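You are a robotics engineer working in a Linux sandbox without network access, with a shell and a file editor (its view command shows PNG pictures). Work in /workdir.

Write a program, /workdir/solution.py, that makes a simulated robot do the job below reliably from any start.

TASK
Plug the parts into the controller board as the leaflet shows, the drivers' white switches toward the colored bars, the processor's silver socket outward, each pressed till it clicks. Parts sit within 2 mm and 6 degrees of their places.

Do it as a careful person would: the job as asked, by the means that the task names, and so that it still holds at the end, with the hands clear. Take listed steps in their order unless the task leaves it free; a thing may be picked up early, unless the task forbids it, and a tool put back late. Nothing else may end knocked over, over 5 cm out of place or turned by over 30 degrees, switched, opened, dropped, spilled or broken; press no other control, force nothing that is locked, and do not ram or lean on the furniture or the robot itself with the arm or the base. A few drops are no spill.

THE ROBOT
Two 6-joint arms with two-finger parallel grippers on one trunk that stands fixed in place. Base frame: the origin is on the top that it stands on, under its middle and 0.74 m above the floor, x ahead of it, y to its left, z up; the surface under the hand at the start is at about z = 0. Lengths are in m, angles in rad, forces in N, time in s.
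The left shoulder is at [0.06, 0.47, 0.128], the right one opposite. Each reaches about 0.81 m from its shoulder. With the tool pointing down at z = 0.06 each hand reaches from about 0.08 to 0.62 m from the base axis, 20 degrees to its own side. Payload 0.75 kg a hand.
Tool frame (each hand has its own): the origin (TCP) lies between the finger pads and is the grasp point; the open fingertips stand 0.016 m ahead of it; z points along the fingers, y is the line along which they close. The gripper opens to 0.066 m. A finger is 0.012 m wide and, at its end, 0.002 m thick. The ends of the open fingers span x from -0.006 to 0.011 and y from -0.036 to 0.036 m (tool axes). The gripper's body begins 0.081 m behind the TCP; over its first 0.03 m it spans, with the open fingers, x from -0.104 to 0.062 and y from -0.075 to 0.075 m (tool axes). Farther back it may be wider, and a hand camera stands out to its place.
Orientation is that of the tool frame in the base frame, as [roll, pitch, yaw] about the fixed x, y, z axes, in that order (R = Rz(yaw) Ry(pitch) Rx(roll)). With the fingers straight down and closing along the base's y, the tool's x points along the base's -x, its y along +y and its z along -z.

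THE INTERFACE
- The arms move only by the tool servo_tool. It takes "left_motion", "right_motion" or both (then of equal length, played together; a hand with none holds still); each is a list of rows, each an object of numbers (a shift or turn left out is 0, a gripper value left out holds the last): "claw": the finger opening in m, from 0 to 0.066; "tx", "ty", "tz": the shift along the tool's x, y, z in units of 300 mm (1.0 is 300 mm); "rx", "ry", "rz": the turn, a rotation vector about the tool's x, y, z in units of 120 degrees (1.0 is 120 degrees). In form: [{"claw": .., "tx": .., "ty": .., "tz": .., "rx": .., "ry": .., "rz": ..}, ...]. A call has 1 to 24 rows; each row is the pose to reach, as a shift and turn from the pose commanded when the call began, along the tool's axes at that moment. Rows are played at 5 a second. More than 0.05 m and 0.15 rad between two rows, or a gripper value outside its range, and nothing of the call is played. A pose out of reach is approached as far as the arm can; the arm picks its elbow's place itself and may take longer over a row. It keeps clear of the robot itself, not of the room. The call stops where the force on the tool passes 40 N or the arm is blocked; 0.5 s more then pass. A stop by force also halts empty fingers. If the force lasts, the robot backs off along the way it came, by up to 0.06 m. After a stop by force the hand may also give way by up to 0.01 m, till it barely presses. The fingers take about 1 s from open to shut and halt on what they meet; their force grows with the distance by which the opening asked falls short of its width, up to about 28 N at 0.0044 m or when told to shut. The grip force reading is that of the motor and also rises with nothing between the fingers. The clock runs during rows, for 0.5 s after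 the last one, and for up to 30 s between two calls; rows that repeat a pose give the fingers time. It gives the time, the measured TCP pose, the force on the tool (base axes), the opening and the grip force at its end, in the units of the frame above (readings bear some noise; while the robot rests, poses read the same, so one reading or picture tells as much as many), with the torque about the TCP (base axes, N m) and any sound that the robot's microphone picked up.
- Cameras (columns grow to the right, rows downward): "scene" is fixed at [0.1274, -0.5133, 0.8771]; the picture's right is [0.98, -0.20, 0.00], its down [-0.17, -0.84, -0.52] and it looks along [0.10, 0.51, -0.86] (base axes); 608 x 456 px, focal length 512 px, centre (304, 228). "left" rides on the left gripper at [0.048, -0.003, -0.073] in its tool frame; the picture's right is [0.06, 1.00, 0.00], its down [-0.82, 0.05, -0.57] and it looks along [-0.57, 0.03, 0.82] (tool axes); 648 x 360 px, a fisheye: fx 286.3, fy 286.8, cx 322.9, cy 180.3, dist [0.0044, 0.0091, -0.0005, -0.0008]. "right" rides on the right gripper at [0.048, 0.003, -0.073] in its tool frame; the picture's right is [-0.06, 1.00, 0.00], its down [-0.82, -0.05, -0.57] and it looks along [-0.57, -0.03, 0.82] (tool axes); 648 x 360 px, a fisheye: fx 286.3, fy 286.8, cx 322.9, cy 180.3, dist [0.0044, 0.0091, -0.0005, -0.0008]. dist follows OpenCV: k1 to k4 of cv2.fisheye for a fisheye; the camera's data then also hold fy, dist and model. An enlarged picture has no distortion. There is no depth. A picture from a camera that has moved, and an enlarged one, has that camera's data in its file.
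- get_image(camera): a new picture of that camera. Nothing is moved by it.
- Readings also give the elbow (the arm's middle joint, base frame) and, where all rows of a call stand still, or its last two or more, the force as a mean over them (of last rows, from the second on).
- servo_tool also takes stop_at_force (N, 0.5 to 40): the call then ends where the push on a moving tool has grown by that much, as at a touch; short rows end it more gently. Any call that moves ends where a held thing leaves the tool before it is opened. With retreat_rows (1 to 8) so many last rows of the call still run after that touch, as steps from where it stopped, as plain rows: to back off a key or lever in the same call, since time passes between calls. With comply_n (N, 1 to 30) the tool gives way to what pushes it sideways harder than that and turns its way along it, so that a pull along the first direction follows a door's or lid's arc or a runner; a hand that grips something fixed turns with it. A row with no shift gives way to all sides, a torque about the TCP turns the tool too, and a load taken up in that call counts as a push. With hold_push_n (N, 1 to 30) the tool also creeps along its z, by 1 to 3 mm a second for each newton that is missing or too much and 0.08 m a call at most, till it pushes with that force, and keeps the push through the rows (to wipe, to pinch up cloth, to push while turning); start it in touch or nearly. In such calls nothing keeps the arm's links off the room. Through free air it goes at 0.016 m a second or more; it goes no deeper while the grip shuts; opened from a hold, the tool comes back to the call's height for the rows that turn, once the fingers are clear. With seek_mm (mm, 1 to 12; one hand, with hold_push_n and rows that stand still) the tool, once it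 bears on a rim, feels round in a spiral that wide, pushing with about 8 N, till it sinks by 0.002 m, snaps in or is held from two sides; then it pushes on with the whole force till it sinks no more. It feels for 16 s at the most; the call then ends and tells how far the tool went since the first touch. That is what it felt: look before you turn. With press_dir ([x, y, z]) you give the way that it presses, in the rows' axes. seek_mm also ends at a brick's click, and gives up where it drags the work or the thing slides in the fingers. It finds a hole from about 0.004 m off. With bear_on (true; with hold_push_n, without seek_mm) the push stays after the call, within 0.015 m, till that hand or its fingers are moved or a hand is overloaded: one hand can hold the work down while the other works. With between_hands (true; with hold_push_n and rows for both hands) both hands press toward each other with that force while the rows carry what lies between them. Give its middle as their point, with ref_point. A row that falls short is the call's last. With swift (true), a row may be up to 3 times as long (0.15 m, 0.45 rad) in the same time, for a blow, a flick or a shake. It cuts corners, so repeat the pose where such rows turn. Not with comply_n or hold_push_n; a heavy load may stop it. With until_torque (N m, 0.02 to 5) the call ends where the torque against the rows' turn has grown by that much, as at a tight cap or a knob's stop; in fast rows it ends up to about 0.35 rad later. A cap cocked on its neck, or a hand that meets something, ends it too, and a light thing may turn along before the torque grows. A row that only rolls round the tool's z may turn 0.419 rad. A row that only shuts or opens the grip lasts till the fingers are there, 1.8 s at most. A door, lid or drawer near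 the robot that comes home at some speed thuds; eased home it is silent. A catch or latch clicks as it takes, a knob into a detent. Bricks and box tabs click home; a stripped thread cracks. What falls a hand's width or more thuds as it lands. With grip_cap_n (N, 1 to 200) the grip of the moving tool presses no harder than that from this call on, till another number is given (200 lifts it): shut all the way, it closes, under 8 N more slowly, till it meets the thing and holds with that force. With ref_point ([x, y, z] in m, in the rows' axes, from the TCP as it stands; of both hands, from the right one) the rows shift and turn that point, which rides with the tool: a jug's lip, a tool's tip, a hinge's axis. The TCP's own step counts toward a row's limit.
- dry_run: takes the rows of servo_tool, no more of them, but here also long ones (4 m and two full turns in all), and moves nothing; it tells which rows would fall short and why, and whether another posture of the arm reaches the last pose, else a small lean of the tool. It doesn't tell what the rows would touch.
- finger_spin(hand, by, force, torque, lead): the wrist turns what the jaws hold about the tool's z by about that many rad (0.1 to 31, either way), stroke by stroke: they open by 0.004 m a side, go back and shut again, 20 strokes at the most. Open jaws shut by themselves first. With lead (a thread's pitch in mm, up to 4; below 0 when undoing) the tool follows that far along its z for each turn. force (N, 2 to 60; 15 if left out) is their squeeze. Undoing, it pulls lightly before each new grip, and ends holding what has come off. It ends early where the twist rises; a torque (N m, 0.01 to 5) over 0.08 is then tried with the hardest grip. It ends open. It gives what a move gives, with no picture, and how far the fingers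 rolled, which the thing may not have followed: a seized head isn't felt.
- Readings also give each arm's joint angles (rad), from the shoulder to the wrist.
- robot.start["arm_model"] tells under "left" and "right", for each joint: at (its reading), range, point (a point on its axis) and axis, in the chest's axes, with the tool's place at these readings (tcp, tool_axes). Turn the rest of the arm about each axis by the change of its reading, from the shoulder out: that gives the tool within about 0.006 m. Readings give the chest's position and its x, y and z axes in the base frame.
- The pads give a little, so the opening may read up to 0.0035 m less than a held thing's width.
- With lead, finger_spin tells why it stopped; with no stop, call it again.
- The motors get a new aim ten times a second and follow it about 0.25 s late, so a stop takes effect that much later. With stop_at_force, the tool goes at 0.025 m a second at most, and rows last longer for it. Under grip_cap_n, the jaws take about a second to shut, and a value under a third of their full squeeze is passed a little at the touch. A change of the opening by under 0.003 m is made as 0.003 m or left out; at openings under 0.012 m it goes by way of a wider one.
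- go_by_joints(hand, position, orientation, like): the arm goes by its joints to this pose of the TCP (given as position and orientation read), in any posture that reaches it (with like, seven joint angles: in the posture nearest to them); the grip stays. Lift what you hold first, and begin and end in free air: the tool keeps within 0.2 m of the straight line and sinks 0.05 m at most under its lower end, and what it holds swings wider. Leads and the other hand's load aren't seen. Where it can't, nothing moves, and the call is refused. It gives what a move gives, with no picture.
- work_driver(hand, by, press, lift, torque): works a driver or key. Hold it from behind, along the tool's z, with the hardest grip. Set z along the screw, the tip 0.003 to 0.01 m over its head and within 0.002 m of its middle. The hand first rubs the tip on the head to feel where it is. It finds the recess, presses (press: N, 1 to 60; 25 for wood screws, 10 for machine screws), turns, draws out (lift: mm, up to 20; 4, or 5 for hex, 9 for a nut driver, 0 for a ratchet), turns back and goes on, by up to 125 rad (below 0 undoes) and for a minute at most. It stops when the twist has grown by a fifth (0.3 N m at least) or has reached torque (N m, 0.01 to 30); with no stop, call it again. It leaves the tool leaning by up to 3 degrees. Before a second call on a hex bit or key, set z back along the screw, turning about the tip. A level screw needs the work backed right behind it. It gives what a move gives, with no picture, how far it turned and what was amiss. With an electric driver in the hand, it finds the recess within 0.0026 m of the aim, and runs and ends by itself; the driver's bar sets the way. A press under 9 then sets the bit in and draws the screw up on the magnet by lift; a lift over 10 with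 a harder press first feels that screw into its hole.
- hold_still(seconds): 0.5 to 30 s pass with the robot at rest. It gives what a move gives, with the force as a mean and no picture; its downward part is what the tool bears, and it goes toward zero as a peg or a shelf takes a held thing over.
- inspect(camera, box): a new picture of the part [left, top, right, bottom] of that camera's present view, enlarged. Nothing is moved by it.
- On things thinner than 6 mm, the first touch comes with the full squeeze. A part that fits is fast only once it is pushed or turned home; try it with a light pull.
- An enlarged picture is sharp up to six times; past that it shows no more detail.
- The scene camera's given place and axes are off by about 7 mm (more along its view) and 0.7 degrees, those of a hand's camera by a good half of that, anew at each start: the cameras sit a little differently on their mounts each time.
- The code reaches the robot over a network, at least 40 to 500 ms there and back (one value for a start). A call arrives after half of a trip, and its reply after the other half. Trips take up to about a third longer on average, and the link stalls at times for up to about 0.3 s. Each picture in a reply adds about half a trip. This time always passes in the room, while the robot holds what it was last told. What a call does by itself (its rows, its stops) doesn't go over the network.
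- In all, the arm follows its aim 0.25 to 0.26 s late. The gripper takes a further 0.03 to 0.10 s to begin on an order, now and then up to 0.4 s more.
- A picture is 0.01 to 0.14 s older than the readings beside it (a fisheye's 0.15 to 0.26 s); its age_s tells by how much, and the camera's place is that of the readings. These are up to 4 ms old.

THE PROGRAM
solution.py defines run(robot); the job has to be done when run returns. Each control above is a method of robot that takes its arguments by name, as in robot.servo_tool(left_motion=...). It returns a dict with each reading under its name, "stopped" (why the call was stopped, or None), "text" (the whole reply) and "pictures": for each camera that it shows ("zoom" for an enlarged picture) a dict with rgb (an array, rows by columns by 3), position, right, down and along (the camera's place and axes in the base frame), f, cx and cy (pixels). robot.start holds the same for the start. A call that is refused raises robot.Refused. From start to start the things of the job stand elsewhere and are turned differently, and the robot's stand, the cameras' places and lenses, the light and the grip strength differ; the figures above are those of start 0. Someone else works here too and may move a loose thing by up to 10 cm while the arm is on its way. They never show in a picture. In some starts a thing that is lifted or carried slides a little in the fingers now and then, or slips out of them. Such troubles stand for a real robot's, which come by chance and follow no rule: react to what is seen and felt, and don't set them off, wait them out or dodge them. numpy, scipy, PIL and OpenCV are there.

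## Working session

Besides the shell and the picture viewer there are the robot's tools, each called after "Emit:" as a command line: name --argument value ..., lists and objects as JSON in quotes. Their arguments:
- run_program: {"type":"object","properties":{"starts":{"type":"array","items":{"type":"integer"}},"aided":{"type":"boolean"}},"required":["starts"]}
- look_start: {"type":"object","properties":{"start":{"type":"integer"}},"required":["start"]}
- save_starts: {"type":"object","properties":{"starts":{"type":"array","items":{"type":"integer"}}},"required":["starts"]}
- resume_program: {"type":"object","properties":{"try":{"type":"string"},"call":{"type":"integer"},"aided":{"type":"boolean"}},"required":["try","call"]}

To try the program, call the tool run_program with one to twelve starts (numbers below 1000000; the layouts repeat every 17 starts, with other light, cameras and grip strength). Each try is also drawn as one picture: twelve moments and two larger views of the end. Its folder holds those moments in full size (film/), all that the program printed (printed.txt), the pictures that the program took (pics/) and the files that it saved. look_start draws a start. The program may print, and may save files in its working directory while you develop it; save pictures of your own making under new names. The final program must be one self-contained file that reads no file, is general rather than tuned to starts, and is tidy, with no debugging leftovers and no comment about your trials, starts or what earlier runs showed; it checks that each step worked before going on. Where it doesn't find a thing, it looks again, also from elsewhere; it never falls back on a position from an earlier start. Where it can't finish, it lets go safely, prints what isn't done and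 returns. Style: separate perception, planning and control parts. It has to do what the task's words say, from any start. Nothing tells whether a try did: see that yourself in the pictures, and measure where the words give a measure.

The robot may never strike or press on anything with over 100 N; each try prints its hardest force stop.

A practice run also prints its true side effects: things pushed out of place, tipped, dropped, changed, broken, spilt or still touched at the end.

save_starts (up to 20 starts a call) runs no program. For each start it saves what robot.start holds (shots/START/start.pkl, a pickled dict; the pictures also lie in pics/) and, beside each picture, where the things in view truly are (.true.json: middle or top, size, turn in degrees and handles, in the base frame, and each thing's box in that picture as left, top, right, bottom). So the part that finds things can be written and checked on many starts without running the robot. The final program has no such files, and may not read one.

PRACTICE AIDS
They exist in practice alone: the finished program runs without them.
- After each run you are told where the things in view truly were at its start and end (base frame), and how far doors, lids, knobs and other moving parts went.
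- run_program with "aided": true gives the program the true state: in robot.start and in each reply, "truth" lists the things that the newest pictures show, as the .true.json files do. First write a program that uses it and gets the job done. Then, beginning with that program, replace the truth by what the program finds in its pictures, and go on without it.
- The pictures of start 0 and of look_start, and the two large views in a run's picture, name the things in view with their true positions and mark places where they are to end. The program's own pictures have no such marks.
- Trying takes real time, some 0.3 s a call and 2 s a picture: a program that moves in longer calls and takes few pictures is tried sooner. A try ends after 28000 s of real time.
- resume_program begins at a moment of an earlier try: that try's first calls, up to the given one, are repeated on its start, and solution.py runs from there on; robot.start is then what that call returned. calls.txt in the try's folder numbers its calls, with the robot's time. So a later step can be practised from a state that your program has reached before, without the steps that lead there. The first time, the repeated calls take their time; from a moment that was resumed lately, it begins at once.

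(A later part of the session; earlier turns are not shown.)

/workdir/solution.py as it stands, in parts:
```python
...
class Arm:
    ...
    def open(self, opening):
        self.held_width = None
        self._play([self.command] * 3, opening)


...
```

```bash
cd /workdir && sed -n 78,173p src/c_models.py; sed -n 1,20p src/d_fit.py; cat src/f_calib.py src/h_chain.py
```

```text
FINGERTIP = np.array([3.5, 0, 16]) * MM


def finger_section(opening, side, back):
    """The corners of a finger's cross-section, this far behind its tip, in the tool's frame."""
    low_x, high_x = -1.5 * MM - 0.373 * back, 8.56 * MM + 0.188 * back
    inner, outer = opening / 2 - 0.12 * MM + 0.103 * back, opening / 2 + 1.33 * MM + 0.456 * back
    return np.array([(x, side * y, FINGERTIP[2] - back)
                     for x, y in ((low_x, inner), (high_x, inner), (high_x, outer), (low_x, outer))])


def fingers(opening, length=0.04):
    """Both fingers. They toe in, so it is their tips that hold a thing."""
    return Wedges([[finger_section(opening, side, back) for back in (0, length)] for side in (-1, 1)], sampled=0.85)


def resting_poses(shape, symmetric):
    """The ways in which a thing can lie on a table, the steadiest first."""
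    rests = []
    for *normal, offset in np.unique(ConvexHull(shape.corners).equations.round(5), axis=0):
        rotation = Rotation.align_vectors([-Z], [normal])[0].as_matrix()
        rest = pose(-offset * Z, rotation)
        corners, middle = apply(rest, shape.corners), apply(rest, shape.mass_centre)
        sole = cv2.convexHull(np.float32(corners[corners[:, 2] < 0.02 * MM, :2] / MM))
        steadiness = cv2.pointPolygonTest(sole, tuple(middle[:2] / MM), True) * MM / middle[2]
        twins = [np.array(normal), np.array(normal) * ((-1, -1, 1) if symmetric else 1)]
        if steadiness > 0.12 and all(-other[2, :3] @ twin < 0.99 for _, other in rests for twin in twins):
            rests.append((steadiness, rest))
    return [rest for _, rest in sorted(rests, key=lambda entry: -entry[0])]


def settled(shape, placed, floor):
    """The pose in which a thing comes to rest from this one, sinking and tipping onto the heights that `floor` gives."""
    for _ in range(4):
        centre, points = apply(placed, shape.mass_centre), apply(placed, np.vstack([shape.corners, shape.points[::3]]))
        rises = np.c_[np.ones(len(points)), np.cross(points - centre, Z)[:, :2]]
        lift, *tip = linprog([1, 0, 0], -rises, points[:, 2] - floor(points), bounds=[(-1, 1), (-0.2, 0.2), (-0.2, 0.2)]).x
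        placed = pose(centre + lift * Z, turn([*tip, 0])) @ shifted(placed, -centre)
        if np.linalg.norm(tip) < 0.02:
            break
    return placed


class Kind:
    """A sort of part. Its frame has z up from the tips of its pins, and x and y as on the board."""

    def __init__(self, name, boxes, colour, symmetric, mouth, stroke):
        self.name, self.shape, self.colour = name, Shape(boxes, 0.5 if "fuse" in name else 0.8), colour
        self.symmetric = symmetric        # whether it also fits its socket turned by half a turn
        self.mouth = mouth * MM           # the socket's height over the circuit board
        self.stroke = stroke * MM         # how far the part goes into the socket
        self.rests = resting_poses(self.shape, symmetric)
        self.usual_rest = self.rests[0] if "fuse" in name else np.eye(4)

    def alike(self, placed):
        """The poses in which the part looks as it does in this one."""
        return [placed @ pose(rotation=about_z(yaw)) for yaw in (0, np.pi)[:1 + self.symmetric]]

    def laid_flat(self, placed):
        """The nearest pose in which the part lies on the bare table."""
        rests = [twin for rest in self.rests for twin in self.alike(rest)]
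        return levelled(placed, min(rests, key=lambda rest: gap_in_tilt(placed, rest)))


BLOCK = Kind("terminal block", block_boxes(), "green", True, 9, 7)
BLUE_DRIVER = Kind("blue driver", driver_boxes("blue", 27.1), "blue", False, 8.5, 6)
GOLD_DRIVER = Kind("gold driver", driver_boxes("gold", 22.1), "gold", False, 8.5, 6)
PROCESSOR = Kind("processor", processor_boxes(), "red", False, 8.5, 6)
RED_FUSE = Kind("red fuse", fuse_boxes("red"), "red", True, 9, 6)
YELLOW_FUSE = Kind("yellow fuse", fuse_boxes("yellow"), "yellow", True, 9, 6)
RELAY = Kind("relay", relay_boxes(), "black", True, 11, 9.5)
FUSES = [RED_FUSE, YELLOW_FUSE]
KINDS = [BLOCK, BLUE_DRIVER, GOLD_DRIVER, PROCESSOR, RED_FUSE, YELLOW_FUSE, RELAY]


@dataclass(frozen=True, eq=False)
class Slot:
    name: str
    kind: Kind
    x: float
    y: float

    def seat(self, height=0.0):
        """The part's pose on the board, this far above being home."""
        return pose((self.x * MM, self.y * MM, PCB_TOP * MM + self.kind.mouth - self.kind.stroke + height))


LEAFLET_STEPS = [
    [Slot(f"MOTOR {n + 1}", BLOCK, x, 58) for n, x in enumerate(COLUMNS)],
    [Slot(f"J{n + 1}", BLUE_DRIVER, COLUMNS[n], 8) for n in range(3)],
    [Slot(f"J{n + 1}", GOLD_DRIVER, COLUMNS[n], 8) for n in range(3, 6)],
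    [Slot("the processor's socket", PROCESSOR, -80, -48)],
    [Slot("10 A", RED_FUSE, 0, -48), Slot("20 A", YELLOW_FUSE, 44, -48)],
    [Slot("the relay's socket", RELAY, 100, -48)],
]


# ======================================================================================
# Perception: pictures and fitting a model to their edges
# ======================================================================================

class Picture:
    """A picture with its lens. Points and rays are in the camera's own axes."""

    def __init__(self, data):
        self.rgb = np.asarray(data["rgb"])
        self.height, self.width = self.rgb.shape[:2]
        self.focal = np.array([data["f"], data.get("fy", data["f"])], float)
        self.centre = np.array([data["cx"], data["cy"]], float) - 0.5
        self.fisheye = np.asarray(data["dist"], float) if data.get("model") == "fisheye" else None
        self.stated_pose = pose(data["position"], Rotation.from_matrix(
            np.c_[data["right"], data["down"], data["along"]]).as_matrix())
        self.smooth = cv2.GaussianBlur(self.rgb.astype(np.float32), (0, 0), 0.8)

    def _bend(self, angle):


# ======================================================================================
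# Perception: where the hands and their cameras truly are
# ======================================================================================

def carried(steps, lever):
    """Shifts and turns (columns) about one point, restated for a point that lies `lever` away."""
    return np.vstack([steps[:3] + np.cross(steps[3:].T, lever).T, steps[3:]])


def turned_twice(rotation):
    return np.kron(np.eye(2), rotation)


@dataclass
class Sighting:
    side: str
    angles: np.ndarray
    fit: Fit
    target: str               # "fingers" or "board"


class Calibration:
    """Solves for each arm's joint offsets and camera mount, and for the board's place, from all sightings."""

    OFFSET_SIGMA = np.array([0.6, 0.8, 1.0, 3, 3, 3]) * DEG
    MOUNT_SIGMA = np.r_[np.full(3, 5 * MM), np.full(3, 0.4 * DEG)]
    ARM_NOISE = np.r_[np.full(3, 0.7 * MM), np.full(3, 0.2 * DEG)]
    PLANAR = [0, 1, 5]

    def __init__(self, chains, mounts):
        self.chains, self.stated_mounts, self.mounts = chains, mounts, dict(mounts)
        self.offsets = {side: np.zeros(6) for side in chains}
        self.columns = {side: slice(12 * n, 12 * n + 12) for n, side in enumerate(chains)}
        self.board, self.sightings = None, []
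        self._solve()

    def tool(self, side, angles):
        return self.chains[side].forward(angles + self.offsets[side])

    def camera(self, side, angles):
        return self.tool(side, angles) @ self.mounts[side]

    def angles_for(self, side, tool):
        """What the joints have to read for the tool to be truly at this pose."""
        return self.chains[side].angles(tool) - self.offsets[side]

    def _slopes(self, side, angles, point, on_board):
        """How a thing seen at this point moves with the unknowns, less the board's own motion."""
        tool = self.tool(side, angles)
        slopes = np.zeros((6, 27))
        slopes[:, self.columns[side]] = np.hstack([
            carried(self.chains[side].jacobian(angles + self.offsets[side]), point - tool[:3, 3]),
            carried(turned_twice(tool[:3, :3]), point - apply(tool, self.mounts[side][:3, 3]))])
        if on_board:
            slopes[self.PLANAR, [24, 25, 26]] = -1
        return slopes

    def spread(self, side, angles, point, on_board=False):
        """The covariance, in the camera's axes, of where a thing known to be at this point will show."""
        slopes = turned_twice(self.camera(side, angles)[:3, :3].T) @ self._slopes(side, angles, point, on_board)
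        return slopes @ self.covariance @ slopes.T + np.diag((2 * self.ARM_NOISE) ** 2)

    def surprise(self, side, angles, fit):
        """The squared distance, in standard deviations, of a sighting of the board from what was expected."""
        miss, slopes, noise = self._equations(Sighting(side, angles, fit, "board"))
        return miss @ np.linalg.solve(slopes @ self.covariance @ slopes.T + noise, miss)

    def board_sightings(self, side):
        return sum(sighting.side == side and sighting.target == "board" for sighting in self.sightings)

    def learn(self, side, angles, fit, target):
        self.sightings.append(Sighting(side, angles, fit, target))
        for _ in range(2 if len(self.sightings) < 20 else 1):
            self._solve()

    def move_board(self, board):
        """Takes note that the board has been moved, as if it had lain there in all sightings so far."""
        for sighting in self.sightings:
            if sighting.target == "board":
                camera = self.camera(sighting.side, sighting.angles)
                sighting.fit.pose = inverse(camera) @ board @ inverse(self.board) @ camera @ sighting.fit.pose
        self.board = board

    def _equations(self, sighting):
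        side, target = sighting.side, sighting.target
        noise = np.linalg.inv(sighting.fit.information + stiffness(1, 3))
        if target == "fingers":
            mount = self.mounts[side]
            seen, axes = mount @ sighting.fit.pose, turned_twice(mount[:3, :3])
            slopes = np.zeros((6, 27))
            slopes[:, self.columns[side]][:, 6:] = carried(np.eye(6), seen[:3, 3] - mount[:3, 3])
            floor = np.r_[np.full(3, 0.1 * MM), np.full(3, 0.5 * DEG)]
            return step_between(seen, np.eye(4)), slopes, axes @ noise @ axes.T + np.diag(floor ** 2)
        camera = self.camera(side, sighting.angles)
        seen, axes = camera @ sighting.fit.pose, turned_twice(camera[:3, :3])
        return (step_between(seen, self.board), self._slopes(side, sighting.angles, seen[:3, 3], True),
                axes @ noise @ axes.T + np.diag(self.ARM_NOISE ** 2))

    def _solve(self):
        weights = 1 / np.r_[np.tile(np.r_[self.OFFSET_SIGMA, self.MOUNT_SIGMA], 2), 0.05, 0.05, 0.2] ** 2
        normal, push = np.diag(weights), np.zeros(27)
        for side, columns in self.columns.items():
            push[columns] = weights[columns] * np.r_[-self.offsets[side], step_between(self.mounts[side], self.stated_mounts[side])]
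        for sighting in self.sightings:
            miss, slopes, noise = self._equations(sighting)
            trust = np.linalg.inv(noise)
            trust /= np.sqrt(1 + miss @ trust @ miss / 25) if len(self.sightings) > 8 else 1
            normal += slopes.T @ trust @ slopes
            push += slopes.T @ trust @ miss
        self.covariance = np.linalg.inv(normal)
        step = self.covariance @ push
        for side, columns in self.columns.items():
            self.offsets[side] = self.offsets[side] + step[columns][:6]
            self.mounts[side] = nudged(self.mounts[side], step[columns][6:])
        if self.board is not None:
            self.board = nudged(self.board, np.r_[step[24:26], 0, 0, 0, step[26]])


# ======================================================================================
# Planning: the arm's kinematics
# ======================================================================================

POINTING_DOWN = np.diag([-1.0, 1, -1])


class Chain:
    """An arm by its angles: azimuth, upper arm's rise, elbow's bend, forearm roll, wrist pitch, hand roll."""

    FLANGE = np.array([[0, 0, 1.0], [0, 1, 0], [-1, 0, 0]])
    LOW = np.array([-2.9, 0.2, 0.2, -1.7, 0.25, -2.98])
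    HIGH = np.array([2.9, 2.6, 2.8, 1.7, 2.14, 2.98])

    def __init__(self, model, chest):
        points = np.array(model["point"]) + chest
        self.shoulder = points[1]
        self.upper = np.linalg.norm(points[3] - points[1])
        self.fore = np.linalg.norm(points[5] - points[3])
        self.hand = np.linalg.norm(np.array(model["tcp"]) + chest - points[5])

    def forward(self, angles):
        upper = about_z(angles[0]) @ about_y(-angles[1])
        fore = upper @ about_y(angles[2])
        hand = fore @ about_x(angles[3]) @ about_y(angles[4]) @ about_x(angles[5])
        tip = self.shoulder + self.upper * upper[:, 0] + self.fore * fore[:, 0] + self.hand * hand[:, 0]
        return pose(tip, hand @ self.FLANGE)

    def angles(self, tool):
        """The angles for a pose. Beyond the arm's reach the elbow's bend comes out below zero."""
        wrist = tool[:3, 3] - self.hand * tool[:3, 2] - self.shoulder
        span = np.linalg.norm(wrist)
        cosine = (span ** 2 - self.upper ** 2 - self.fore ** 2) / (2 * self.upper * self.fore)
        bend = np.arccos(max(cosine, -1)) if cosine <= 1 else -np.arccosh(cosine)
        rise = np.arcsin(wrist[2] / span) + np.arctan2(self.fore * np.sin(bend), self.upper + self.fore * np.cos(bend))
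        hand = (about_z(heading(wrist)) @ about_y(bend - rise)).T @ tool[:3, :3] @ self.FLANGE.T
        return np.array([heading(wrist), rise, bend, np.arctan2(hand[1, 0], -hand[2, 0]),
                         np.arccos(np.clip(hand[0, 0], -1, 1)), np.arctan2(hand[0, 1], hand[0, 2])])

    def room(self, angles):
        """How far the joint nearest to a limit is from it."""
        return min(np.min(angles - self.LOW), np.min(self.HIGH - angles))

    def jacobian(self, angles):
        here = self.forward(angles)
        return np.stack([step_between(here, self.forward(angles + step)) for step in np.eye(6) * 1e-5], axis=1) / 1e-5
```

```bash
cd /workdir && cat src/g_scene.py
```

```text
# ======================================================================================
# Perception: the board and the parts
# ======================================================================================

TABLE_COLOUR = np.array(COLOURS["table"], float)
CIRCUIT_BOARD = Shape([box("pcb", 0, 0, (PCB_TOP - 1.6, PCB_TOP + 2), 273, 163)], spacing=20)
BOARD_OUTLINE = Shape([box("plate", 0, 0, (0, PLATE_TOP), 300, 190)] + CIRCUIT_BOARD.boxes, spacing=20)


@dataclass(eq=False)
class Part:
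    kind: Kind
    pose: np.ndarray
    support: float = 1.0      # how well its last picture bore it out

    @property
    def middle(self):
        return apply(self.pose, self.kind.shape.middle)

    @property
    def solid(self):
        return self.kind.shape, self.pose


class View:
    """A hand camera's picture, with what it takes to place it in the room."""

    def __init__(self, calibration, side, angles, opening, picture, gain):
        self.calibration, self.side, self.angles, self.picture, self.gain = calibration, side, angles, picture, gain
        self.fingers = fingers(opening, 0.075)

    @property
    def camera(self):
        return self.calibration.camera(self.side, self.angles)

    def occluders(self, solids=()):
        """The fingers and these (shape, pose in the room) pairs, placed in the camera's axes."""
        to_camera = inverse(self.camera)
        return [(self.fingers, inverse(self.calibration.mounts[self.side]))] + [(s, to_camera @ p) for s, p in solids]

    def plan(self, middle, half_size, cell, solids=()):
        return PlanView(self.picture, self.camera, self.gain, middle, half_size, cell, self.occluders(solids))

    def aim_point(self, level):
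        """Where the middle of the picture meets a level plane."""
        camera = self.camera
        ray = camera[:3, :3] @ unit(self.picture.rays([self.picture.width / 2, self.picture.height / 2]))
        return camera[:3, 3] + ray * (level - camera[2, 3]) / min(ray[2], -0.5)

    def in_line(self, part, point):
        """The part's pose, slid level so that its middle shows where a point does."""
        sight = point - self.camera[:3, 3]
        return shifted(part.pose, point + sight * (part.middle[2] - point[2]) / sight[2] - part.middle)

    def pixels_for(self, length, point):
        return length * self.picture.focal[0] / np.linalg.norm(point - self.camera[:3, 3])

    def reach_for(self, length, point):
        """How far, in pixels, to seek edges that may be off by this length."""
        return np.clip(self.pixels_for(length, point), 6, 20)

    def shows_clearly(self, part, solids=()):
        corners = apply(inverse(self.camera) @ shifted(part.pose, PLATE_TOP * MM * Z), part.kind.shape.corners)
        inside = self.picture.shows(self.picture.project(corners), 6) & (corners[:, 2] > 0.02)
        return inside.all() and hidden_by(self.occluders(solids), corners) @ part.kind.shape.bulk < 0.2


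def search_board(view, around, slide, yaws, solids=()):
    """Looks for the board within `slide` of a point."""
    plan = view.plan(around * (1, 1, 0) + PCB_TOP * MM * Z, slide + 0.19, 0.004, solids)
    matches = sorted((plan.match(PLAIN_BOARD, pose(around * (1, 1, 0), about_z(yaw)), slide) for yaw in yaws),
                     key=lambda match: -match[0])
    fit = best_of(*(fit_board(view, guess, 0.016, solids) for _, guess in matches[:4]))
    for reach in (0.012, 0.006):
        fit = best_of(fit, fit_board(view, view.camera @ fit.pose, reach, solids))
    return fit


def fit_board(view, guess, reach, solids=()):
    spread = view.calibration.spread(view.side, view.angles, guess[:3, 3], on_board=True)
    pixels = np.clip(view.pixels_for(reach, view.aim_point(PCB_TOP * MM)), 6, 24)
    return fit_pose(view.picture, BOARD, inverse(view.camera) @ guess, pixels, np.linalg.inv(4 * spread),
                    view.occluders(solids))


def is_level_with(a, b):
    return abs(a[2, 3] - b[2, 3]) < 0.5 * MM and gap_in_tilt(a, b) < 2 * DEG


def fit_resting(view, kind, guess, solids, loose=False):
    """Fits a part that lies within a few millimetres of a guess, whose height and tilt are sure unless they are loose."""
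    axes = turned_twice(view.camera[:3, :3].T)
    height, tilt = (0.004, 0.25) if loose else (0.002, 0.015)
    prior = axes @ stiffness([0.01, 0.01, height], [tilt, tilt, 0.3]) @ axes.T
    backdrop = TABLE_COLOUR if is_level_with(guess, kind.laid_flat(guess)) else None
    return fit_pose(view.picture, kind.shape, inverse(view.camera) @ guess, view.reach_for(3 * MM, guess[:3, 3]),
                    prior, view.occluders(solids), backdrop)


def patches(plan, marked):
    """The marked patches that are of a part's size: the middle of each, and the share of bare table around it."""
    square = np.ones((3, 3), np.uint8)
    marked = cv2.morphologyEx(cv2.morphologyEx(np.uint8(marked), cv2.MORPH_CLOSE, square), cv2.MORPH_OPEN, square)
    _, labels, stats, _ = cv2.connectedComponentsWithStats(marked)
    areas = stats[:, cv2.CC_STAT_AREA] * (plan.cell / MM) ** 2
    for label in np.flatnonzero((areas > 50) & (areas < 4500)):
        patch = np.uint8(labels == label)
        ring = (cv2.dilate(patch, square, iterations=int(0.014 / plan.cell)) > patch) & plan.valid
        if label and ring.any():
            yield plan.grid[patch > 0].mean(axis=0), np.mean(plan.table_cost[ring] < 0.5)


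def traced(view, part, solids):
    """A grid over the part's place in the picture: its colours, the model's box there (-1: none), and if in sight."""
    shape, placed = part.kind.shape, inverse(view.camera) @ part.pose
    corners = view.picture.project(apply(placed, shape.corners))
    rim = view.pixels_for(0.004, part.middle)
    pixels = np.stack(np.meshgrid(*np.linspace(corners.min(axis=0) - rim, corners.max(axis=0) + rim, 40).T), axis=-1)
    rays = view.picture.rays(pixels).reshape(-1, 3)
    reach, which, _ = shape.cast(inverse(placed)[:3, 3], rays @ placed[:3, :3], prints=True)
    hidden = hidden_by(view.occluders(solids), rays * np.minimum(reach, 1)[:, None]).reshape(40, 40)
    return view.picture.sample(pixels) * view.gain, which.reshape(40, 40), view.picture.shows(pixels) & ~hidden


def has_its_colour(view, part, solids):
    """Whether the picture has the part's telling colour where the part should show it, and not around it."""
    rgb, which, visible = traced(view, part, solids)
    telling = (part.kind.shape.names[which] == part.kind.colour) & visible
    around = (cv2.dilate(np.uint8(which >= 0), np.ones((5, 5), np.uint8)) == 0) & visible
    own = colour_cost(rgb, part.kind.colour)
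    if part.kind is not RELAY and np.sum((colour_cost(rgb, "table") - own)[around] > 0.45) > 0.15 * around.sum():
        return False
    return telling.sum() < 10 or all(own[telling].mean() <= colour_cost(rgb[telling], name).mean() + 0.05
                                     for name in ("table", "green", "blue", "gold", "red"))


def is_gone(view, part, solids):
    """Whether the picture shows bare table over much of the part's place."""
    rgb, which, visible = traced(view, part, solids)
    inside = (which >= 0) & visible
    return np.sum(colour_cost(rgb[inside], "table") < 0.4) > 0.5 * np.sum(which >= 0)


def covers(view, solid, spot):
    """Whether a thing's outline in the picture holds a point."""
    shape, placed = solid
    eye = apply(inverse(placed), view.camera[:3, 3])
    return shape.bars(eye, apply(inverse(placed), [spot]) - eye)[0]


def colour_matches(view, plan, spot, kind, rests, level=0.0):
    """The ways in which a part, lying at a level, may explain the colours at a spot: each with the area explained."""
    for rest in rests:
        half_turn = kind.symmetric and abs(rest[2, 2]) > 0.99
        for yaw in np.arange(0, 180 if half_turn else 360, 15) * DEG:
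            placed = pose(level * Z, about_z(yaw)) @ rest
            placed = shifted(placed, (spot - apply(placed, kind.shape.middle)) * (1, 1, 0))
            area, placed = plan.match(kind.shape, placed, 0.02)
            if area > 40 * MM ** 2 and covers(view, (kind.shape, placed), spot):
                yield area, Part(kind, placed)


def likeliest(matches, count):
    """The parts of the best matches, leaving out near twins."""
    matches, parts = sorted(matches, key=lambda match: -match[0]), []
    for area, part in matches:
        is_new = all(part.kind is not other.kind or gap(part.pose, other.pose)[1] > 20 * DEG for other in parts)
        if is_new and len(parts) < count and area > 0.55 * matches[0][0]:
            parts.append(part)
    return parts


def best_part(parts):
    return max(filter(None, parts), key=lambda part: part.support, default=None)


class Finder:
    """Brings a scene's loose parts up to date with one picture. The kinds that are sought may lie any way up, and on the board."""

    def __init__(self, scene, view, sought=()):
        self.scene, self.view, self.sought = scene, view, sought

    def update(self):
        scene, doubtful = self.scene, []
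        for part in list(scene.loose):
            others = scene.solids(without=part)
            clear = self.view.shows_clearly(part, others)
            again = self._seen_again(part) if clear else None
            if again:
                part.pose, part.support = again.pose, again.support
            elif is_gone(self.view, part, others) or clear and part.support == 0:
                scene.loose.remove(part)
                scene.lost.append(part)
            elif clear:
                doubtful.append(part)
        scene.loose = [part for part in scene.loose if part not in doubtful]
        self.find_on_table()
        for kind in self.sought:
            self.find_on_board(kind)
        scene.loose += [Part(part.kind, part.pose, 0.0) for part in doubtful if self._is_new(part)]

    def _seen_again(self, known):
        """A fit from a known part's last pose may be a fin's width or half a turn off, so a poor one is weighed against fresh ones."""
        if self.scene.is_on_board(known):
            return self._tumbled(known)
        fitted = self.confirm(known)
        if not fitted or fitted.support > 0.75:
            return fitted
        plan = self.view.plan(fitted.middle, 0.08, 0.0016, self.scene.solids(without=known, board=CIRCUIT_BOARD))
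        matches = colour_matches(self.view, plan, fitted.middle, known.kind, [known.kind.laid_flat(fitted.pose)])
        rival = best_part(self.confirm(guess, known) for guess in likeliest(matches, 4))
        return rival if rival and rival.support > fitted.support + 0.04 else fitted

    def confirm(self, guess, known=None):
        """The part as it lies near a guess, flat on the table or propped on the board, if the picture bears it out."""
        view, kind, solids = self.view, guess.kind, self.scene.solids(without=known or guess)
        rough = fit_resting(view, kind, guess.pose, solids)
        if rough.support < 0.4:
            return None
        flat, inward = kind.laid_flat(guess.pose), unit((self.scene.board[:3, 3] - guess.middle) * (1, 1, 0))
        starts = [] if is_level_with(flat, guess.pose) else [guess.pose]
        for start in (settled(kind.shape, shifted(flat, inward * shift * MM), self.scene.floor) for shift in (-3, 0, 3)):
            if not any(is_level_with(start, other) for other in starts):
                starts.append(view.in_line(Part(kind, start), Part(kind, view.camera @ rough.pose).middle))
        fits = [fit_resting(view, kind, start, solids) for start in starts]
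        part = best_part(Part(kind, levelled(view.camera @ fit.pose, start), fit.support) for fit, start in zip(fits, starts))
        return part if part.support > 0.5 and has_its_colour(view, part, solids) else None

    def find_on_table(self):
        view, tried = self.view, []
        plan = view.plan(view.aim_point(0.008), min(0.3, 1.3 * view.camera[2, 3]), 0.002, self.scene.solids(board=CIRCUIT_BOARD))
        marks = [(plan.table_cost > 0.55) & plan.valid] + [plan.merit(kind.colour) > 0.35 for kind in KINDS]
        for spot, bare in (patch for marked in marks for patch in patches(plan, marked)):
            known = self.scene.solids(board=CIRCUIT_BOARD)
            is_new = all(np.linalg.norm(spot - other) > 0.008 for other in tried)
            if is_new and bare > 0.25 and not any(covers(view, solid, spot) for solid in known):
                tried.append(spot)
                self._identify(spot, view.plan(spot, 0.08, 0.0016, known))

    def _identify(self, spot, plan):
        kinds = [kind for kind in KINDS if np.sum(plan.merit(kind.colour) > 0.3) * plan.cell ** 2 > 30 * MM ** 2]
        matches = [match for kind in kinds for match in
                   colour_matches(self.view, plan, spot, kind, kind.rests if kind in self.sought else [kind.usual_rest])]
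        self._accept(best_part(map(self.confirm, likeliest(matches, 12 if self.sought else 6))), 0.55)

    def find_on_board(self, kind):
        view, scene = self.view, self.scene
        plan = view.plan(view.aim_point(0.018), 0.8 * view.camera[2, 3], 0.0012, [part.solid for part in scene.loose])
        plan.discount([(BOARD, scene.board)] + scene.placed_solids())
        for spot, _ in [*patches(plan, plan.merit(kind.colour) > 0.4), *patches(plan, plan.merit("black") > 0.1)]:
            if covers(view, (BOARD_OUTLINE, scene.board), spot) and not any(covers(view, part.solid, spot) for part in scene.loose):
                guesses = likeliest(colour_matches(view, plan, spot, kind, kind.rests, PCB_TOP * MM), 16)
                parts = filter(None, map(self._tumbled, guesses))
                self._accept(best_part(part for part in parts if plan.mean_merit(*part.solid) > 0.11), 0.6)

    def _tumbled(self, guess):
        """The part as it has come to rest among the sockets near a guess, if the picture bears it out."""
        view, kind, solids = self.view, guess.kind, self.scene.solids(without=guess)
        starts = [guess.pose, view.in_line(Part(kind, settled(kind.shape, guess.pose, self.scene.floor)), guess.middle)]
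        fit = best_of(*(fit_resting(view, kind, start, solids, loose=True) for start in starts))
        part = Part(kind, view.camera @ fit.pose, fit.support)
        return part if part.support > 0.5 and has_its_colour(view, part, solids) else None

    def _is_new(self, part):
        return all(np.linalg.norm(part.middle - other.middle) > 0.014 for other in self.scene.loose)

    def _accept(self, part, least_support):
        if part and part.support > least_support and self._is_new(part) and self.view.shows_clearly(part, self.scene.solids()):
            self.scene.loose.append(part)


class Ground:
    """What the pictures have shown of the table top: where it is bare, and where something else is."""

    MIDDLE, HALF_SIZE, CELL = np.array([0.36, 0, 0]), 0.722, 0.004

    def __init__(self):
        self.bare = self.seen = False
        self.edges = -0.53, 0.53      # the table's range of y, beyond which there may be walls

    def add(self, view, solids):
        plan = view.plan(self.MIDDLE, self.HALF_SIZE, self.CELL, solids)
        steep = np.linalg.norm((plan.grid - plan.eye)[..., :2], axis=-1) < 1.6 * plan.eye[2]
        self.grid = plan.grid
        self.bare = self.bare | (plan.valid & steep & (plan.table_cost < 0.4))
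        self.seen = self.seen | (plan.valid & steep)
        across = self.grid[self.bare.sum(axis=1) > 25, 0, 1]
        self.edges = across.min(initial=self.edges[0]), across.max(initial=self.edges[1])

    def is_off(self, board):
        return np.any(np.abs(apply(inverse(board), self.grid))[..., :2] > (0.155, 0.1), axis=-1)


class Scene:
    """What is known of the board, the parts on it and the parts around it."""

    def __init__(self, calibration):
        self.calibration, self.ground = calibration, Ground()
        self.loose = []
        self.lost = []        # the parts that have vanished, as they were last seen
        self.placed = {}      # the slots that hold a part, with the pose of each on the board
        self.clicked = set()

    @property
    def board(self):
        return self.calibration.board

    def placed_solids(self, without=None):
        return [(slot.kind.shape, self.board @ seat) for slot, seat in self.placed.items() if slot is not without]

    def solids(self, without=None, board=PLAIN_BOARD):
        return [(board, self.board)] + self.placed_solids() + [part.solid for part in self.loose if part is not without]

    def floor(self, points):
        """The height of what bears each of these points: the table, the board's plate, its circuit board or a plugged part."""
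        above, reach = points.mean(axis=0) + 20 * Z, np.inf
        rays = points * (1, 1, 0) - above
        for shape, placed in [(PLAIN_BOARD, self.board)] + self.placed_solids():
            reach = np.minimum(reach, shape.cast(apply(inverse(placed), above), rays @ placed[:3, :3])[0])
        heights = above[2] * (1 - np.minimum(reach, 1))
        return np.where(points[:, 2] < (PCB_TOP - 1.6) * MM, np.minimum(heights, PLATE_TOP * MM), heights)

    def is_on_board(self, part):
        return self.floor(part.middle[None])[0] > 2 * PLATE_TOP * MM

    def take_in(self, view, sought=()):
        """Brings the loose parts and the ground up to date with a picture."""
        Finder(self, view, sought).update()
        self.ground.add(view, self.solids(board=BOARD_OUTLINE))
```

```bash
cd /workdir && cat src/i_room.py; cat > /tmp/unused.py <<'E'
import ast,re,sys,collections
src=open('/workdir/solution.py').read(); t=ast.parse(src)
defs=[]
for n in ast.walk(t):
    if isinstance(n,(ast.FunctionDef,ast.ClassDef)): defs.append(n.name)
for body in [t.body]+[n.body for n in ast.walk(t) if isinstance(n,ast.ClassDef)]:
    for n in body:
        if isinstance(n,ast.Assign):
            for x in ast.walk(ast.Tuple(elts=n.targets)):
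                if isinstance(x,ast.Name): defs.append(x.id)
        if isinstance(n,ast.AnnAssign): defs.append(n.target.id)
        if isinstance(n,(ast.Import,ast.ImportFrom)): defs+= [a.asname or a.name for a in n.names]
for n in ast.walk(t):
    if isinstance(n,ast.Attribute) and isinstance(n.ctx,ast.Store): defs.append(n.attr)
use=collections.Counter()
for n in ast.walk(t):
    if isinstance(n,ast.Name) and isinstance(n.ctx,ast.Load): use[n.id]+=1
    if isinstance(n,ast.Attribute) and isinstance(n.ctx,ast.Load): use[n.attr]+=1
print('unused', sorted({d for d in defs if not use[d]}))
import builtins
allnames=set(defs)|set(dir(builtins))
for f in ast.walk(t):
    if isinstance(f,ast.FunctionDef):
        st={x.id for x in ast.walk(f) if isinstance(x,ast.Name) and isinstance(x.ctx,ast.Store)}|{a.arg for x in ast.walk(f) if isinstance(x,ast.arguments) for a in x.args+x.kwonlyargs+([x.vararg] if x.vararg else [])+([x.kwarg] if x.kwarg else [])}
        ld={x.id for x in ast.walk(f) if isinstance(x,ast.Name) and isinstance(x.ctx,ast.Load)}
        u=st-ld-{'_','self'}
        if u: print('unused local',f.name,u)
stores={x.id for x in ast.walk(t) if isinstance(x,ast.Name) and isinstance(x.ctx,ast.Store)}|{a.arg for a in ast.walk(t) if isinstance(a,ast.arg)}|{h.name for h in ast.walk(t) if isinstance(h,ast.ExceptHandler)}
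print('undefined',{x.id for x in ast.walk(t) if isinstance(x,ast.Name) and isinstance(x.ctx,ast.Load)}-allnames-stores)
L=[len(l) for l in src.splitlines()]
print('max len',max(L),'over 120',sum(l>120 for l in L),'over 130',sum(l>130 for l in L), 'over 140', sum(l>140 for l in L))
E
python /tmp/unused.py
```

```text
# ======================================================================================
# Planning: room for the hand, and ways to hold the parts
# ======================================================================================

def lattice(*ranges, spacing=16):
    """Points that fill a box. Its ranges and their spacing are given in mm."""
    axes = [np.linspace(low, high, int(np.ceil((high - low) / spacing)) + 1) for low, high in ranges]
    return np.array(list(itertools.product(*axes))) * MM


HAND_BODY = np.vstack([lattice((-104, -55), (-25, 25), (-137, -97)), lattice((40, 62), (-18, 18), (-95, -76)),
                       lattice((-30, 30), (-75, 75), (-110, -80)), lattice((-35, 35), (-35, 35), (-235, -125))[::2],
                       lattice((-18, 30), (-40, 40), (-40, -40)), lattice((-30, 25), (-48, 48), (-55, -55))])


MARGINS = np.array([11, 8, 6]) * MM       # by how much the fingers open beyond a part, the best first


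@lru_cache(maxsize=None)
def finger_points(opening):
    sections = [finger_section(opening, side, back * MM) for side in (-1, 1) for back in (0, 2, 4, 7, 10, 14, 19, 25, 32, 40)]
    return np.vstack([np.linspace(section[a], section[b], 5) for section in sections for a, b in ((0, 1), (2, 3))])


class HeightMap:
    """How high things stand at each spot of the table."""

    CELL = Ground.CELL / 2
    LEAFLET_SLOPE = 1.55

    def __init__(self, scene, without=None):
        self.origin = scene.ground.grid[0, 0, :2] - self.CELL / 2
        self.heights = np.kron(self._furniture(scene), np.ones((2, 2), np.float32))
        for chain in scene.calibration.chains.values():
            self._post(chain.shoulder, 0.125, 0.02)
            self._post(chain.shoulder, 0.065, 0.4)
        self._post(np.zeros(3), 0.055, 0.05)
        self._post(np.zeros(3), 0.035, 1.0)
        self._stamp(PLAIN_BOARD, scene.board)
        for shape, placed in scene.placed_solids(without) + [part.solid for part in scene.loose if part is not without]:
            self._stamp(shape, placed)
        self.snug = cv2.dilate(self.heights, np.ones((3, 3), np.uint8))
        self.roomy = cv2.dilate(self.heights, cv2.getStructuringElement(cv2.MORPH_ELLIPSE, (15, 15))) + 6 * MM

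    def _furniture(self, scene):
        """Small unknown things count as low. Large ones rise away from the robot, as the leaning leaflet does."""
        ground = scene.ground
        flat = ground.grid[..., :2]
        taken = ~ground.bare & (ground.seen | (flat[..., 0] > 0.25)) & ground.is_off(scene.board)
        known = ([(np.zeros(3), 0.075)] + [(chain.shoulder, 0.15) for chain in scene.calibration.chains.values()]
                 + [(part.middle, part.kind.shape.radius + 0.006) for part in scene.loose])
        for middle, radius in known:
            taken &= np.linalg.norm(flat - middle[:2], axis=-1) > radius
        square = np.ones((3, 3), np.uint8)
        taken = cv2.morphologyEx(cv2.morphologyEx(np.uint8(taken), cv2.MORPH_CLOSE, square), cv2.MORPH_OPEN, square)
        _, labels, stats, _ = cv2.connectedComponentsWithStats(taken)
        large = (stats[labels, cv2.CC_STAT_AREA] * Ground.CELL ** 2 > 0.01) & (taken > 0)
        depth = np.cumsum(large, axis=1) * Ground.CELL * large
        heights = np.clip(self.LEAFLET_SLOPE * depth, 0.02, 0.27) * (large | (taken > 0) & ground.seen)
        return np.float32(np.where((flat[..., 1] < ground.edges[0]) | (flat[..., 1] > ground.edges[1]), 1, heights))

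    def _cells(self, points):
        return (points[..., :2] - self.origin) / self.CELL

    def _fill(self, outline, height):
        cells = self._cells(outline)
        low = np.clip(np.floor(cells.min(axis=0)).astype(int), 0, len(self.heights) - 1)
        high = np.maximum(np.ceil(cells.max(axis=0)).astype(int), low) + 1
        window = self.heights[low[1]:high[1], low[0]:high[0]]
        layer = np.zeros_like(window)
        cv2.fillConvexPoly(layer, cv2.convexHull(np.int32(np.round((cells - low) * 16))), float(height), shift=4)
        np.maximum(window, layer, out=window)

    def _post(self, middle, radius, height):
        angles = np.arange(24) * 15 * DEG
        self._fill(middle[:2] + radius * np.c_[np.cos(angles), np.sin(angles)], height)

    def _stamp(self, shape, placed):
        for corners in apply(placed, shape.corners).reshape(-1, 8, 3):
            self._fill(corners, corners[:, 2].max())

    def clearance(self, points, layer):
        across, down = np.clip(np.round(self._cells(points)).astype(int), 0, len(layer) - 1).T
        return np.min(points[:, 2] - layer[down, across])

    def opening_for(self, tool, width):
        """The opening with which the fingers can come down around something of this width, or None."""
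        return next((width + margin for margin in MARGINS if self.admits(tool, width + margin)), None)

    def admits(self, tool, opening):
        """Whether the hand has room at this pose, and so all the way straight down to it."""
        return (self.clearance(apply(tool, finger_points(opening)), self.snug) > 0
                and self.clearance(apply(tool, HAND_BODY), self.roomy) > 0)


@dataclass(frozen=True, eq=False)
class Grip:
    tool: np.ndarray          # the tool's pose in the part's frame
    width: float
    cost: float
    central: bool             # whether a push from this grip goes through the middle of the pins


SIDEWAYS = [angle + half for angle in range(50, 131, 10) for half in (0, 180)]


def pinches(axis, width, spot, cost, angles=range(0, 360, 10), short=0.0):
    """The grips that close along an axis on a spot, or short of it (all in mm), coming from these angles about the axis."""
    grips = []
    for angle, closing in itertools.product(angles, (axis, -axis)):
        approach = turn(closing, angle * DEG) @ (Y if axis[2] else -Z)
        rotation = np.c_[np.cross(closing, approach), closing, approach]
        tool = pose((np.array(spot) - short * approach) * MM - rotation @ FINGERTIP, rotation)
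        grips.append(Grip(tool, width * MM, cost, np.hypot(*spot[:2]) < 5))
    return grips


@lru_cache(maxsize=None)
def grips_for(kind):
    """All grips, from every side, in which the fingers touch the part at their tips alone."""
    top = kind.shape.high[:, 2].max() / MM
    if kind is BLOCK:
        handles = [(Y, 13.9, (0, 0, 13.5), 0), (X, 21, (0, 0, 13.5), 0.05)]
    elif kind in (BLUE_DRIVER, GOLD_DRIVER):
        handles = [(X, 18.1, (0, 1.5, 15), 0), (Y, 21, (0, 4.5, 18), 2.5), (X, 24, (0, 0, 9.3), 2), (Y, 32, (0, 0, 9.3), 2)]
        handles += [(Y, 21, (x, 4.5, 22), 4, SIDEWAYS) for x in (-5, 5)]
        handles += [(Z, top, (x, 4.5, top / 2), 5, range(50, 311, 10)) for x in (-6, 6)]
    elif kind is PROCESSOR:
        handles = [(Y, 15.9, (-16.5, 0, 15.5), 0), (X, 21, (-20.55, 0, 16), 1), (Y, 19.7, (0, 0, 9.3), 2)]
    elif kind is RELAY:
        handles = [(X, 25.9, (0, 0, 24), 0), (Y, 25.8, (0, 0, 24), 0)]
    else:
        handles = [(X, 18, (0, 0, 11), 0), (X, 18, (0, 0, 11), 0.32, range(-60, 61, 10), 3.2), (Y, 4.6, (0, 0, 12), 0.5)]
        handles += [(X, 19.1, (0, 0, z), 2 + abs(z - 18) / 2, SIDEWAYS) for z in (18, 21)] + [(X, 18, (0, 0, 5), 3, SIDEWAYS)]
        handles += [(Z, 19.1, (x, 0, 9.55), 4 + abs(x) / 5, (-10, 0, 10, 170, 180, 190), -1.1) for x in (-4, 0, 4)]
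    return [grip for handle in handles for grip in pinches(*handle) if is_by_tips(kind, grip)]


def is_by_tips(kind, grip):
    return not kind.shape.holds(apply(grip.tool @ pose(MM * Z), finger_points(grip.width + 1.5 * MM)))


def offhand_grips(part):
    """Grips from above on any two opposite faces of a part, the dearer the farther they are from its middle."""
    shape = part.kind.shape
    for axis in (axis for axis in (X, Y, Z) if abs(part.pose[2, :3] @ axis) < 0.6):
        spots = np.unique(lattice(*(shape.bounds.T / MM + (3, -3)), spacing=4) * (1 - axis), axis=0)
        faces = [way * (1 - np.minimum(shape.cast(way * axis, spots - way * axis)[0], 2)) for way in (1, -1)]
        for spot, width in zip(spots + np.outer(np.mean(faces, axis=0), axis), faces[0] - faces[1]):
            cost = np.linalg.norm(spot - shape.mass_centre) / (3 * MM)
            grips = pinches(axis, width / MM, spot / MM, cost, range(0, 360, 15)) if 4 * MM < width < 50 * MM else []
            yield from (grip for grip in grips if (part.pose @ grip.tool)[2, 2] < -0.6 and is_by_tips(part.kind, grip))


def touches(part, rotation):
    """The ways for shut fingertips, turned like this in the room, to rest on the face of a fuse that lies flat."""
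    tips = finger_points(0.0)
    levels = tips @ rotation[2]
    lowest = tips[levels < levels.min() + 0.7 * MM].mean(axis=0)
    for x, z in itertools.product((0, -6, 6), (13, 9, 17)):
        spot = apply(part.pose, np.array([x, 2.3 * np.sign(part.pose[2, 1]), z]) * MM)
        yield Grip(inverse(part.pose) @ pose(spot - rotation @ lowest, rotation), 0.0, np.hypot(x, z - 13) / 4, False)


def clasps(part):
    """The ways to shut the fingers on a part askew, which does for pulling it along the table."""
    corners = apply(part.pose, part.kind.shape.corners)
    spot = np.minimum(part.middle, (np.inf, np.inf, corners[:, 2].min() + 8 * MM))
    for axis in (about_z(angle * DEG) @ X for angle in range(0, 180, 15)):
        width = np.ptp(corners @ axis) / MM
        for grip in pinches(axis, width, spot / MM, width / 20, range(-50, 51, 10)) if width < 50 else ():
            yield replace(grip, tool=inverse(part.pose) @ grip.tool)


def presses_for(kind):
    """The ways for both fingertips to press on a part from above."""
    top = kind.shape.high[:, 2].max() / MM
    if kind is PROCESSOR:
        crowns = [(X, 16, (10, 0, 11.3), 0), (Y, 7, (4, 0, 11.3), 1)]
    elif kind in (BLUE_DRIVER, GOLD_DRIVER):
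        crowns = [(Y, 10, (0, 2, top), 0), (X, 10, (0, 1, top), 0.3)]
    else:
        crowns = [(X, 11, (0, 0, top), 0), (Y, {BLOCK: 7, RELAY: 11}.get(kind, 0), (0, 0, top), 0.5)]
    return [press for crown in crowns for press in pinches(*crown, range(-30, 31, 10))]
unused ['__init__', 'printed', 'run']
unused local cast {'prints'}
unused local outline_points {'eye'}
undefined set()
max len 149 over 120 67 over 130 19 over 140 1
```

```bash
cd /workdir && grep -n "seat(" src/*.py | cut -c1-140; awk 'length>125 && !/# DEV$/ {print FILENAME":"FNR": "$0}' src/*.py; sed -n 1,12p src/c_models.py; sed -n 1,6p src/b_shape.py
```

```text
src/c_models.py:161:    def seat(self, height=0.0):
src/j_plan.py:47:    return slot.kind.alike(slot.seat())
src/j_plan.py:50:def nearest_seat(slot, placed):
src/j_plan.py:191:            rotation = nearest_seat(slot, placed)[:3, :3] @ press.tool[:3, :3]
src/n_eyes.py:125:        halfway = shifted(nearest_seat(slot, left), slot.kind.stroke / 2 * Z)
src/n_eyes.py:132:        note(what="socket", sup=fit.support, click=slot in self.scene.clicked, d=step_between(nearest_seat(slot, left), se
src/q_job.py:166:        seat = nearest_seat(slot, inverse(self.scene.board) @ goal)
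src/q_job.py:187:        miss = None if seen is None else step_between(nearest_seat(slot, seen), seen)
src/q_job.py:209:            self.scene.placed[slot] = nearest_seat(slot, self.scene.placed[slot])
src/c_models.py:65:             boxes += [box("green", x, 58 + side * 6.47, wall, 24.2, 2.3), box("green", x + side * 10.95, 58, wall, 2.3, 15.24)]
src/e_match.py:73:         total, count = (cv2.GaussianBlur(weight * values, (0, 0), spread) for values in (np.clip(shade_of(self.rgb, name), 0, 1.2), 1))
src/e_match.py:88:         """The first and last cells of a window on a model that leaves room to slide, and the model's material in each cell."""
src/e_match.py:99:         total = sum(self.merit(name)[low[1]:high[1], low[0]:high[0]][names == name].sum() for name in set(names.ravel()) - {""})
src/f_calib.py:105:             push[columns] = weights[columns] * np.r_[-self.offsets[side], step_between(self.mounts[side], self.stated_mounts[side])]
src/g_scene.py:180:     """Brings a scene's loose parts up to date with one picture. The kinds that are sought may lie any way up, and on the board."""
src/g_scene.py:205:         """A fit from a known part's last pose may be a fin's width or half a turn off, so a poor one is weighed against fresh ones."""
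src/g_scene.py:228:         part = best_part(Part(kind, levelled(view.camera @ fit.pose, start), fit.support) for fit, start in zip(fits, starts))
src/g_scene.py:233:         plan = view.plan(view.aim_point(0.008), min(0.3, 1.3 * view.camera[2, 3]), 0.002, self.scene.solids(board=CIRCUIT_BOARD))
src/g_scene.py:253:             if covers(view, (BOARD_OUTLINE, scene.board), spot) and not any(covers(view, part.solid, spot) for part in scene.loose):
src/g_scene.py:270:         if part and part.support > least_support and self._is_new(part) and self.view.shows_clearly(part, self.scene.solids()):
src/g_scene.py:317:         """The height of what bears each of these points: the table, the board's plate, its circuit board or a plugged part."""
src/i_room.py:23:     sections = [finger_section(opening, side, back * MM) for side in (-1, 1) for back in (0, 2, 4, 7, 10, 14, 19, 25, 32, 40)]
src/i_room.py:136:         handles += [(X, 19.1, (0, 0, z), 2 + abs(z - 18) / 2, SIDEWAYS) for z in (18, 21)] + [(X, 18, (0, 0, 5), 3, SIDEWAYS)]
src/j_plan.py:101:         stuck = (part for part in parts if part not in fallen and not self.holds(part.kind, part.pose, HeightMap(self.scene, part)))
src/j_plan.py:114:                         for slot, goal, ends in goals if slot.kind is part.kind for hold, cost in ends.items() if hold in source)
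src/j_plan.py:163:         ways = ([(side, touch) for side, rotation in self.stances(part.middle, (-15, 0, 15, 30)) for touch in touches(part, rotation)]
src/j_plan.py:176:         """The best move that sets down a part that a hand holds at this pose. If it has slid far in, the fingertips may land first."""
src/j_plan.py:184:             self.room(side, tool) > 0.03 and HeightMap(self.scene).admits(shifted(tool, 1.5 * MM * Z), load.grip.width + 5 * MM))
src/j_plan.py:266:     return shifted(placed @ move.grip.tool, apply(move.goal, move.part.kind.shape.middle) - apply(placed, move.part.kind.shape.middle))
src/m_arm.py:94:                        orientation=list(readings[f"{self.side}_orientation"]), like=list(readings[f"{self.side}_joint angles"]))
src/m_arm.py:132:         self._run_through([self._aim(angles, 0) for angles in waypoints[:-1]] + [self._aim(waypoints[-1], way)], stride, 3, claw)
src/m_arm.py:146:             self.bias = np.clip(self.bias + self.LEARNING * np.abs(way) * np.clip(goal - self.angles, -0.015, 0.015), -0.03, 0.03)
src/m_arm.py:159:         """Leans on the joints' springs so that, at this pose, a point on the tool exerts a force. Tells whether more may be asked."""
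src/m_arm.py:170:         """Turns of the shoulder and the wrist that shift a point on the tool. The other joints stick too much for fine work."""
src/m_arm.py:171:         slopes = carried(self.chain.jacobian(self.angles + self.calibration.offsets[self.side]), point - self.tool[:3, 3])[:3]
src/m_arm.py:173:         turns[self.FINE] = np.linalg.solve(slopes[:, self.FINE].T @ slopes[:, self.FINE] + 1e-4 * np.eye(3), slopes[:, self.FINE].T @ shift)
src/n_eyes.py:11:     PINCH = stiffness(np.array([np.inf, MM, np.inf]), np.array([0.03, np.inf, 0.03]))      # the fingers centre and square what they hold
src/n_eyes.py:29:         fits = [fit_pose(picture, model, guess, 10, stiffness(0.005, 0.4 * DEG), backdrop=TABLE_COLOUR) for picture in pictures for guess in guesses]
src/n_eyes.py:39:         return View(self.calibration, side, self._angles(side), self.link.readings[f"{side}_width"], picture, self.gains[side])
src/p_plug.py:69:         """The pins touched the mouth at this supposed height. A picture is least sure along its line of sight, so the error lies there."""
src/p_plug.py:88:             elif sideways(miss) < (0.55 + 0.05 * count) * MM or miss[2] < -3 * MM and sideways(miss) < 1.2 * MM and self.load.kind is BLOCK:
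src/q_job.py:83:         """Looks again at the known parts for these slots, and then all over. Gives the first move that this allows, or None."""
src/q_job.py:102:         """Brings a hand over a part. Gives the part's pose as seen from there, or None if it no longer lies as was planned for."""
src/q_job.py:104:         hover = self.planner.raised(arm.side, planned @ move.grip.tool, max(0.045, apply(planned @ move.grip.tool, FINGERTIP)[2] + 0.03))
src/q_job.py:195:         (self.scene.lost if seen is None else self.scene.loose).append(Part(slot.kind, self.scene.board @ (left if seen is None else seen)))
src/q_job.py:198:         """Presses home a part that stands in its socket. If that does not help, it is to be taken out and plugged in anew."""
src/q_job.py:296:         undone = [f"{slot.kind.name} in {slot.name}" for slots in LEAFLET_STEPS for slot in slots if slot not in self.scene.clicked]


def pin_rows(count, half_gap, along_x):
    """Two header strips with their pins, under a small circuit board."""
    boxes = []
    for side in (-half_gap, half_gap):
        parts = [("black", 0, (6, 8.5), 2.54 * count, 2.5)] + [("brass", at, (0, 6), 0.8, 0.8) for at in row(count, 2.54)]
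        for colour, at, z, length, width in parts:
            boxes.append(box(colour, at, side, z, length, width) if along_x else box(colour, side, at, z, width, length))
    return boxes




# ======================================================================================
# Models: things made of coloured boxes
# ======================================================================================
```

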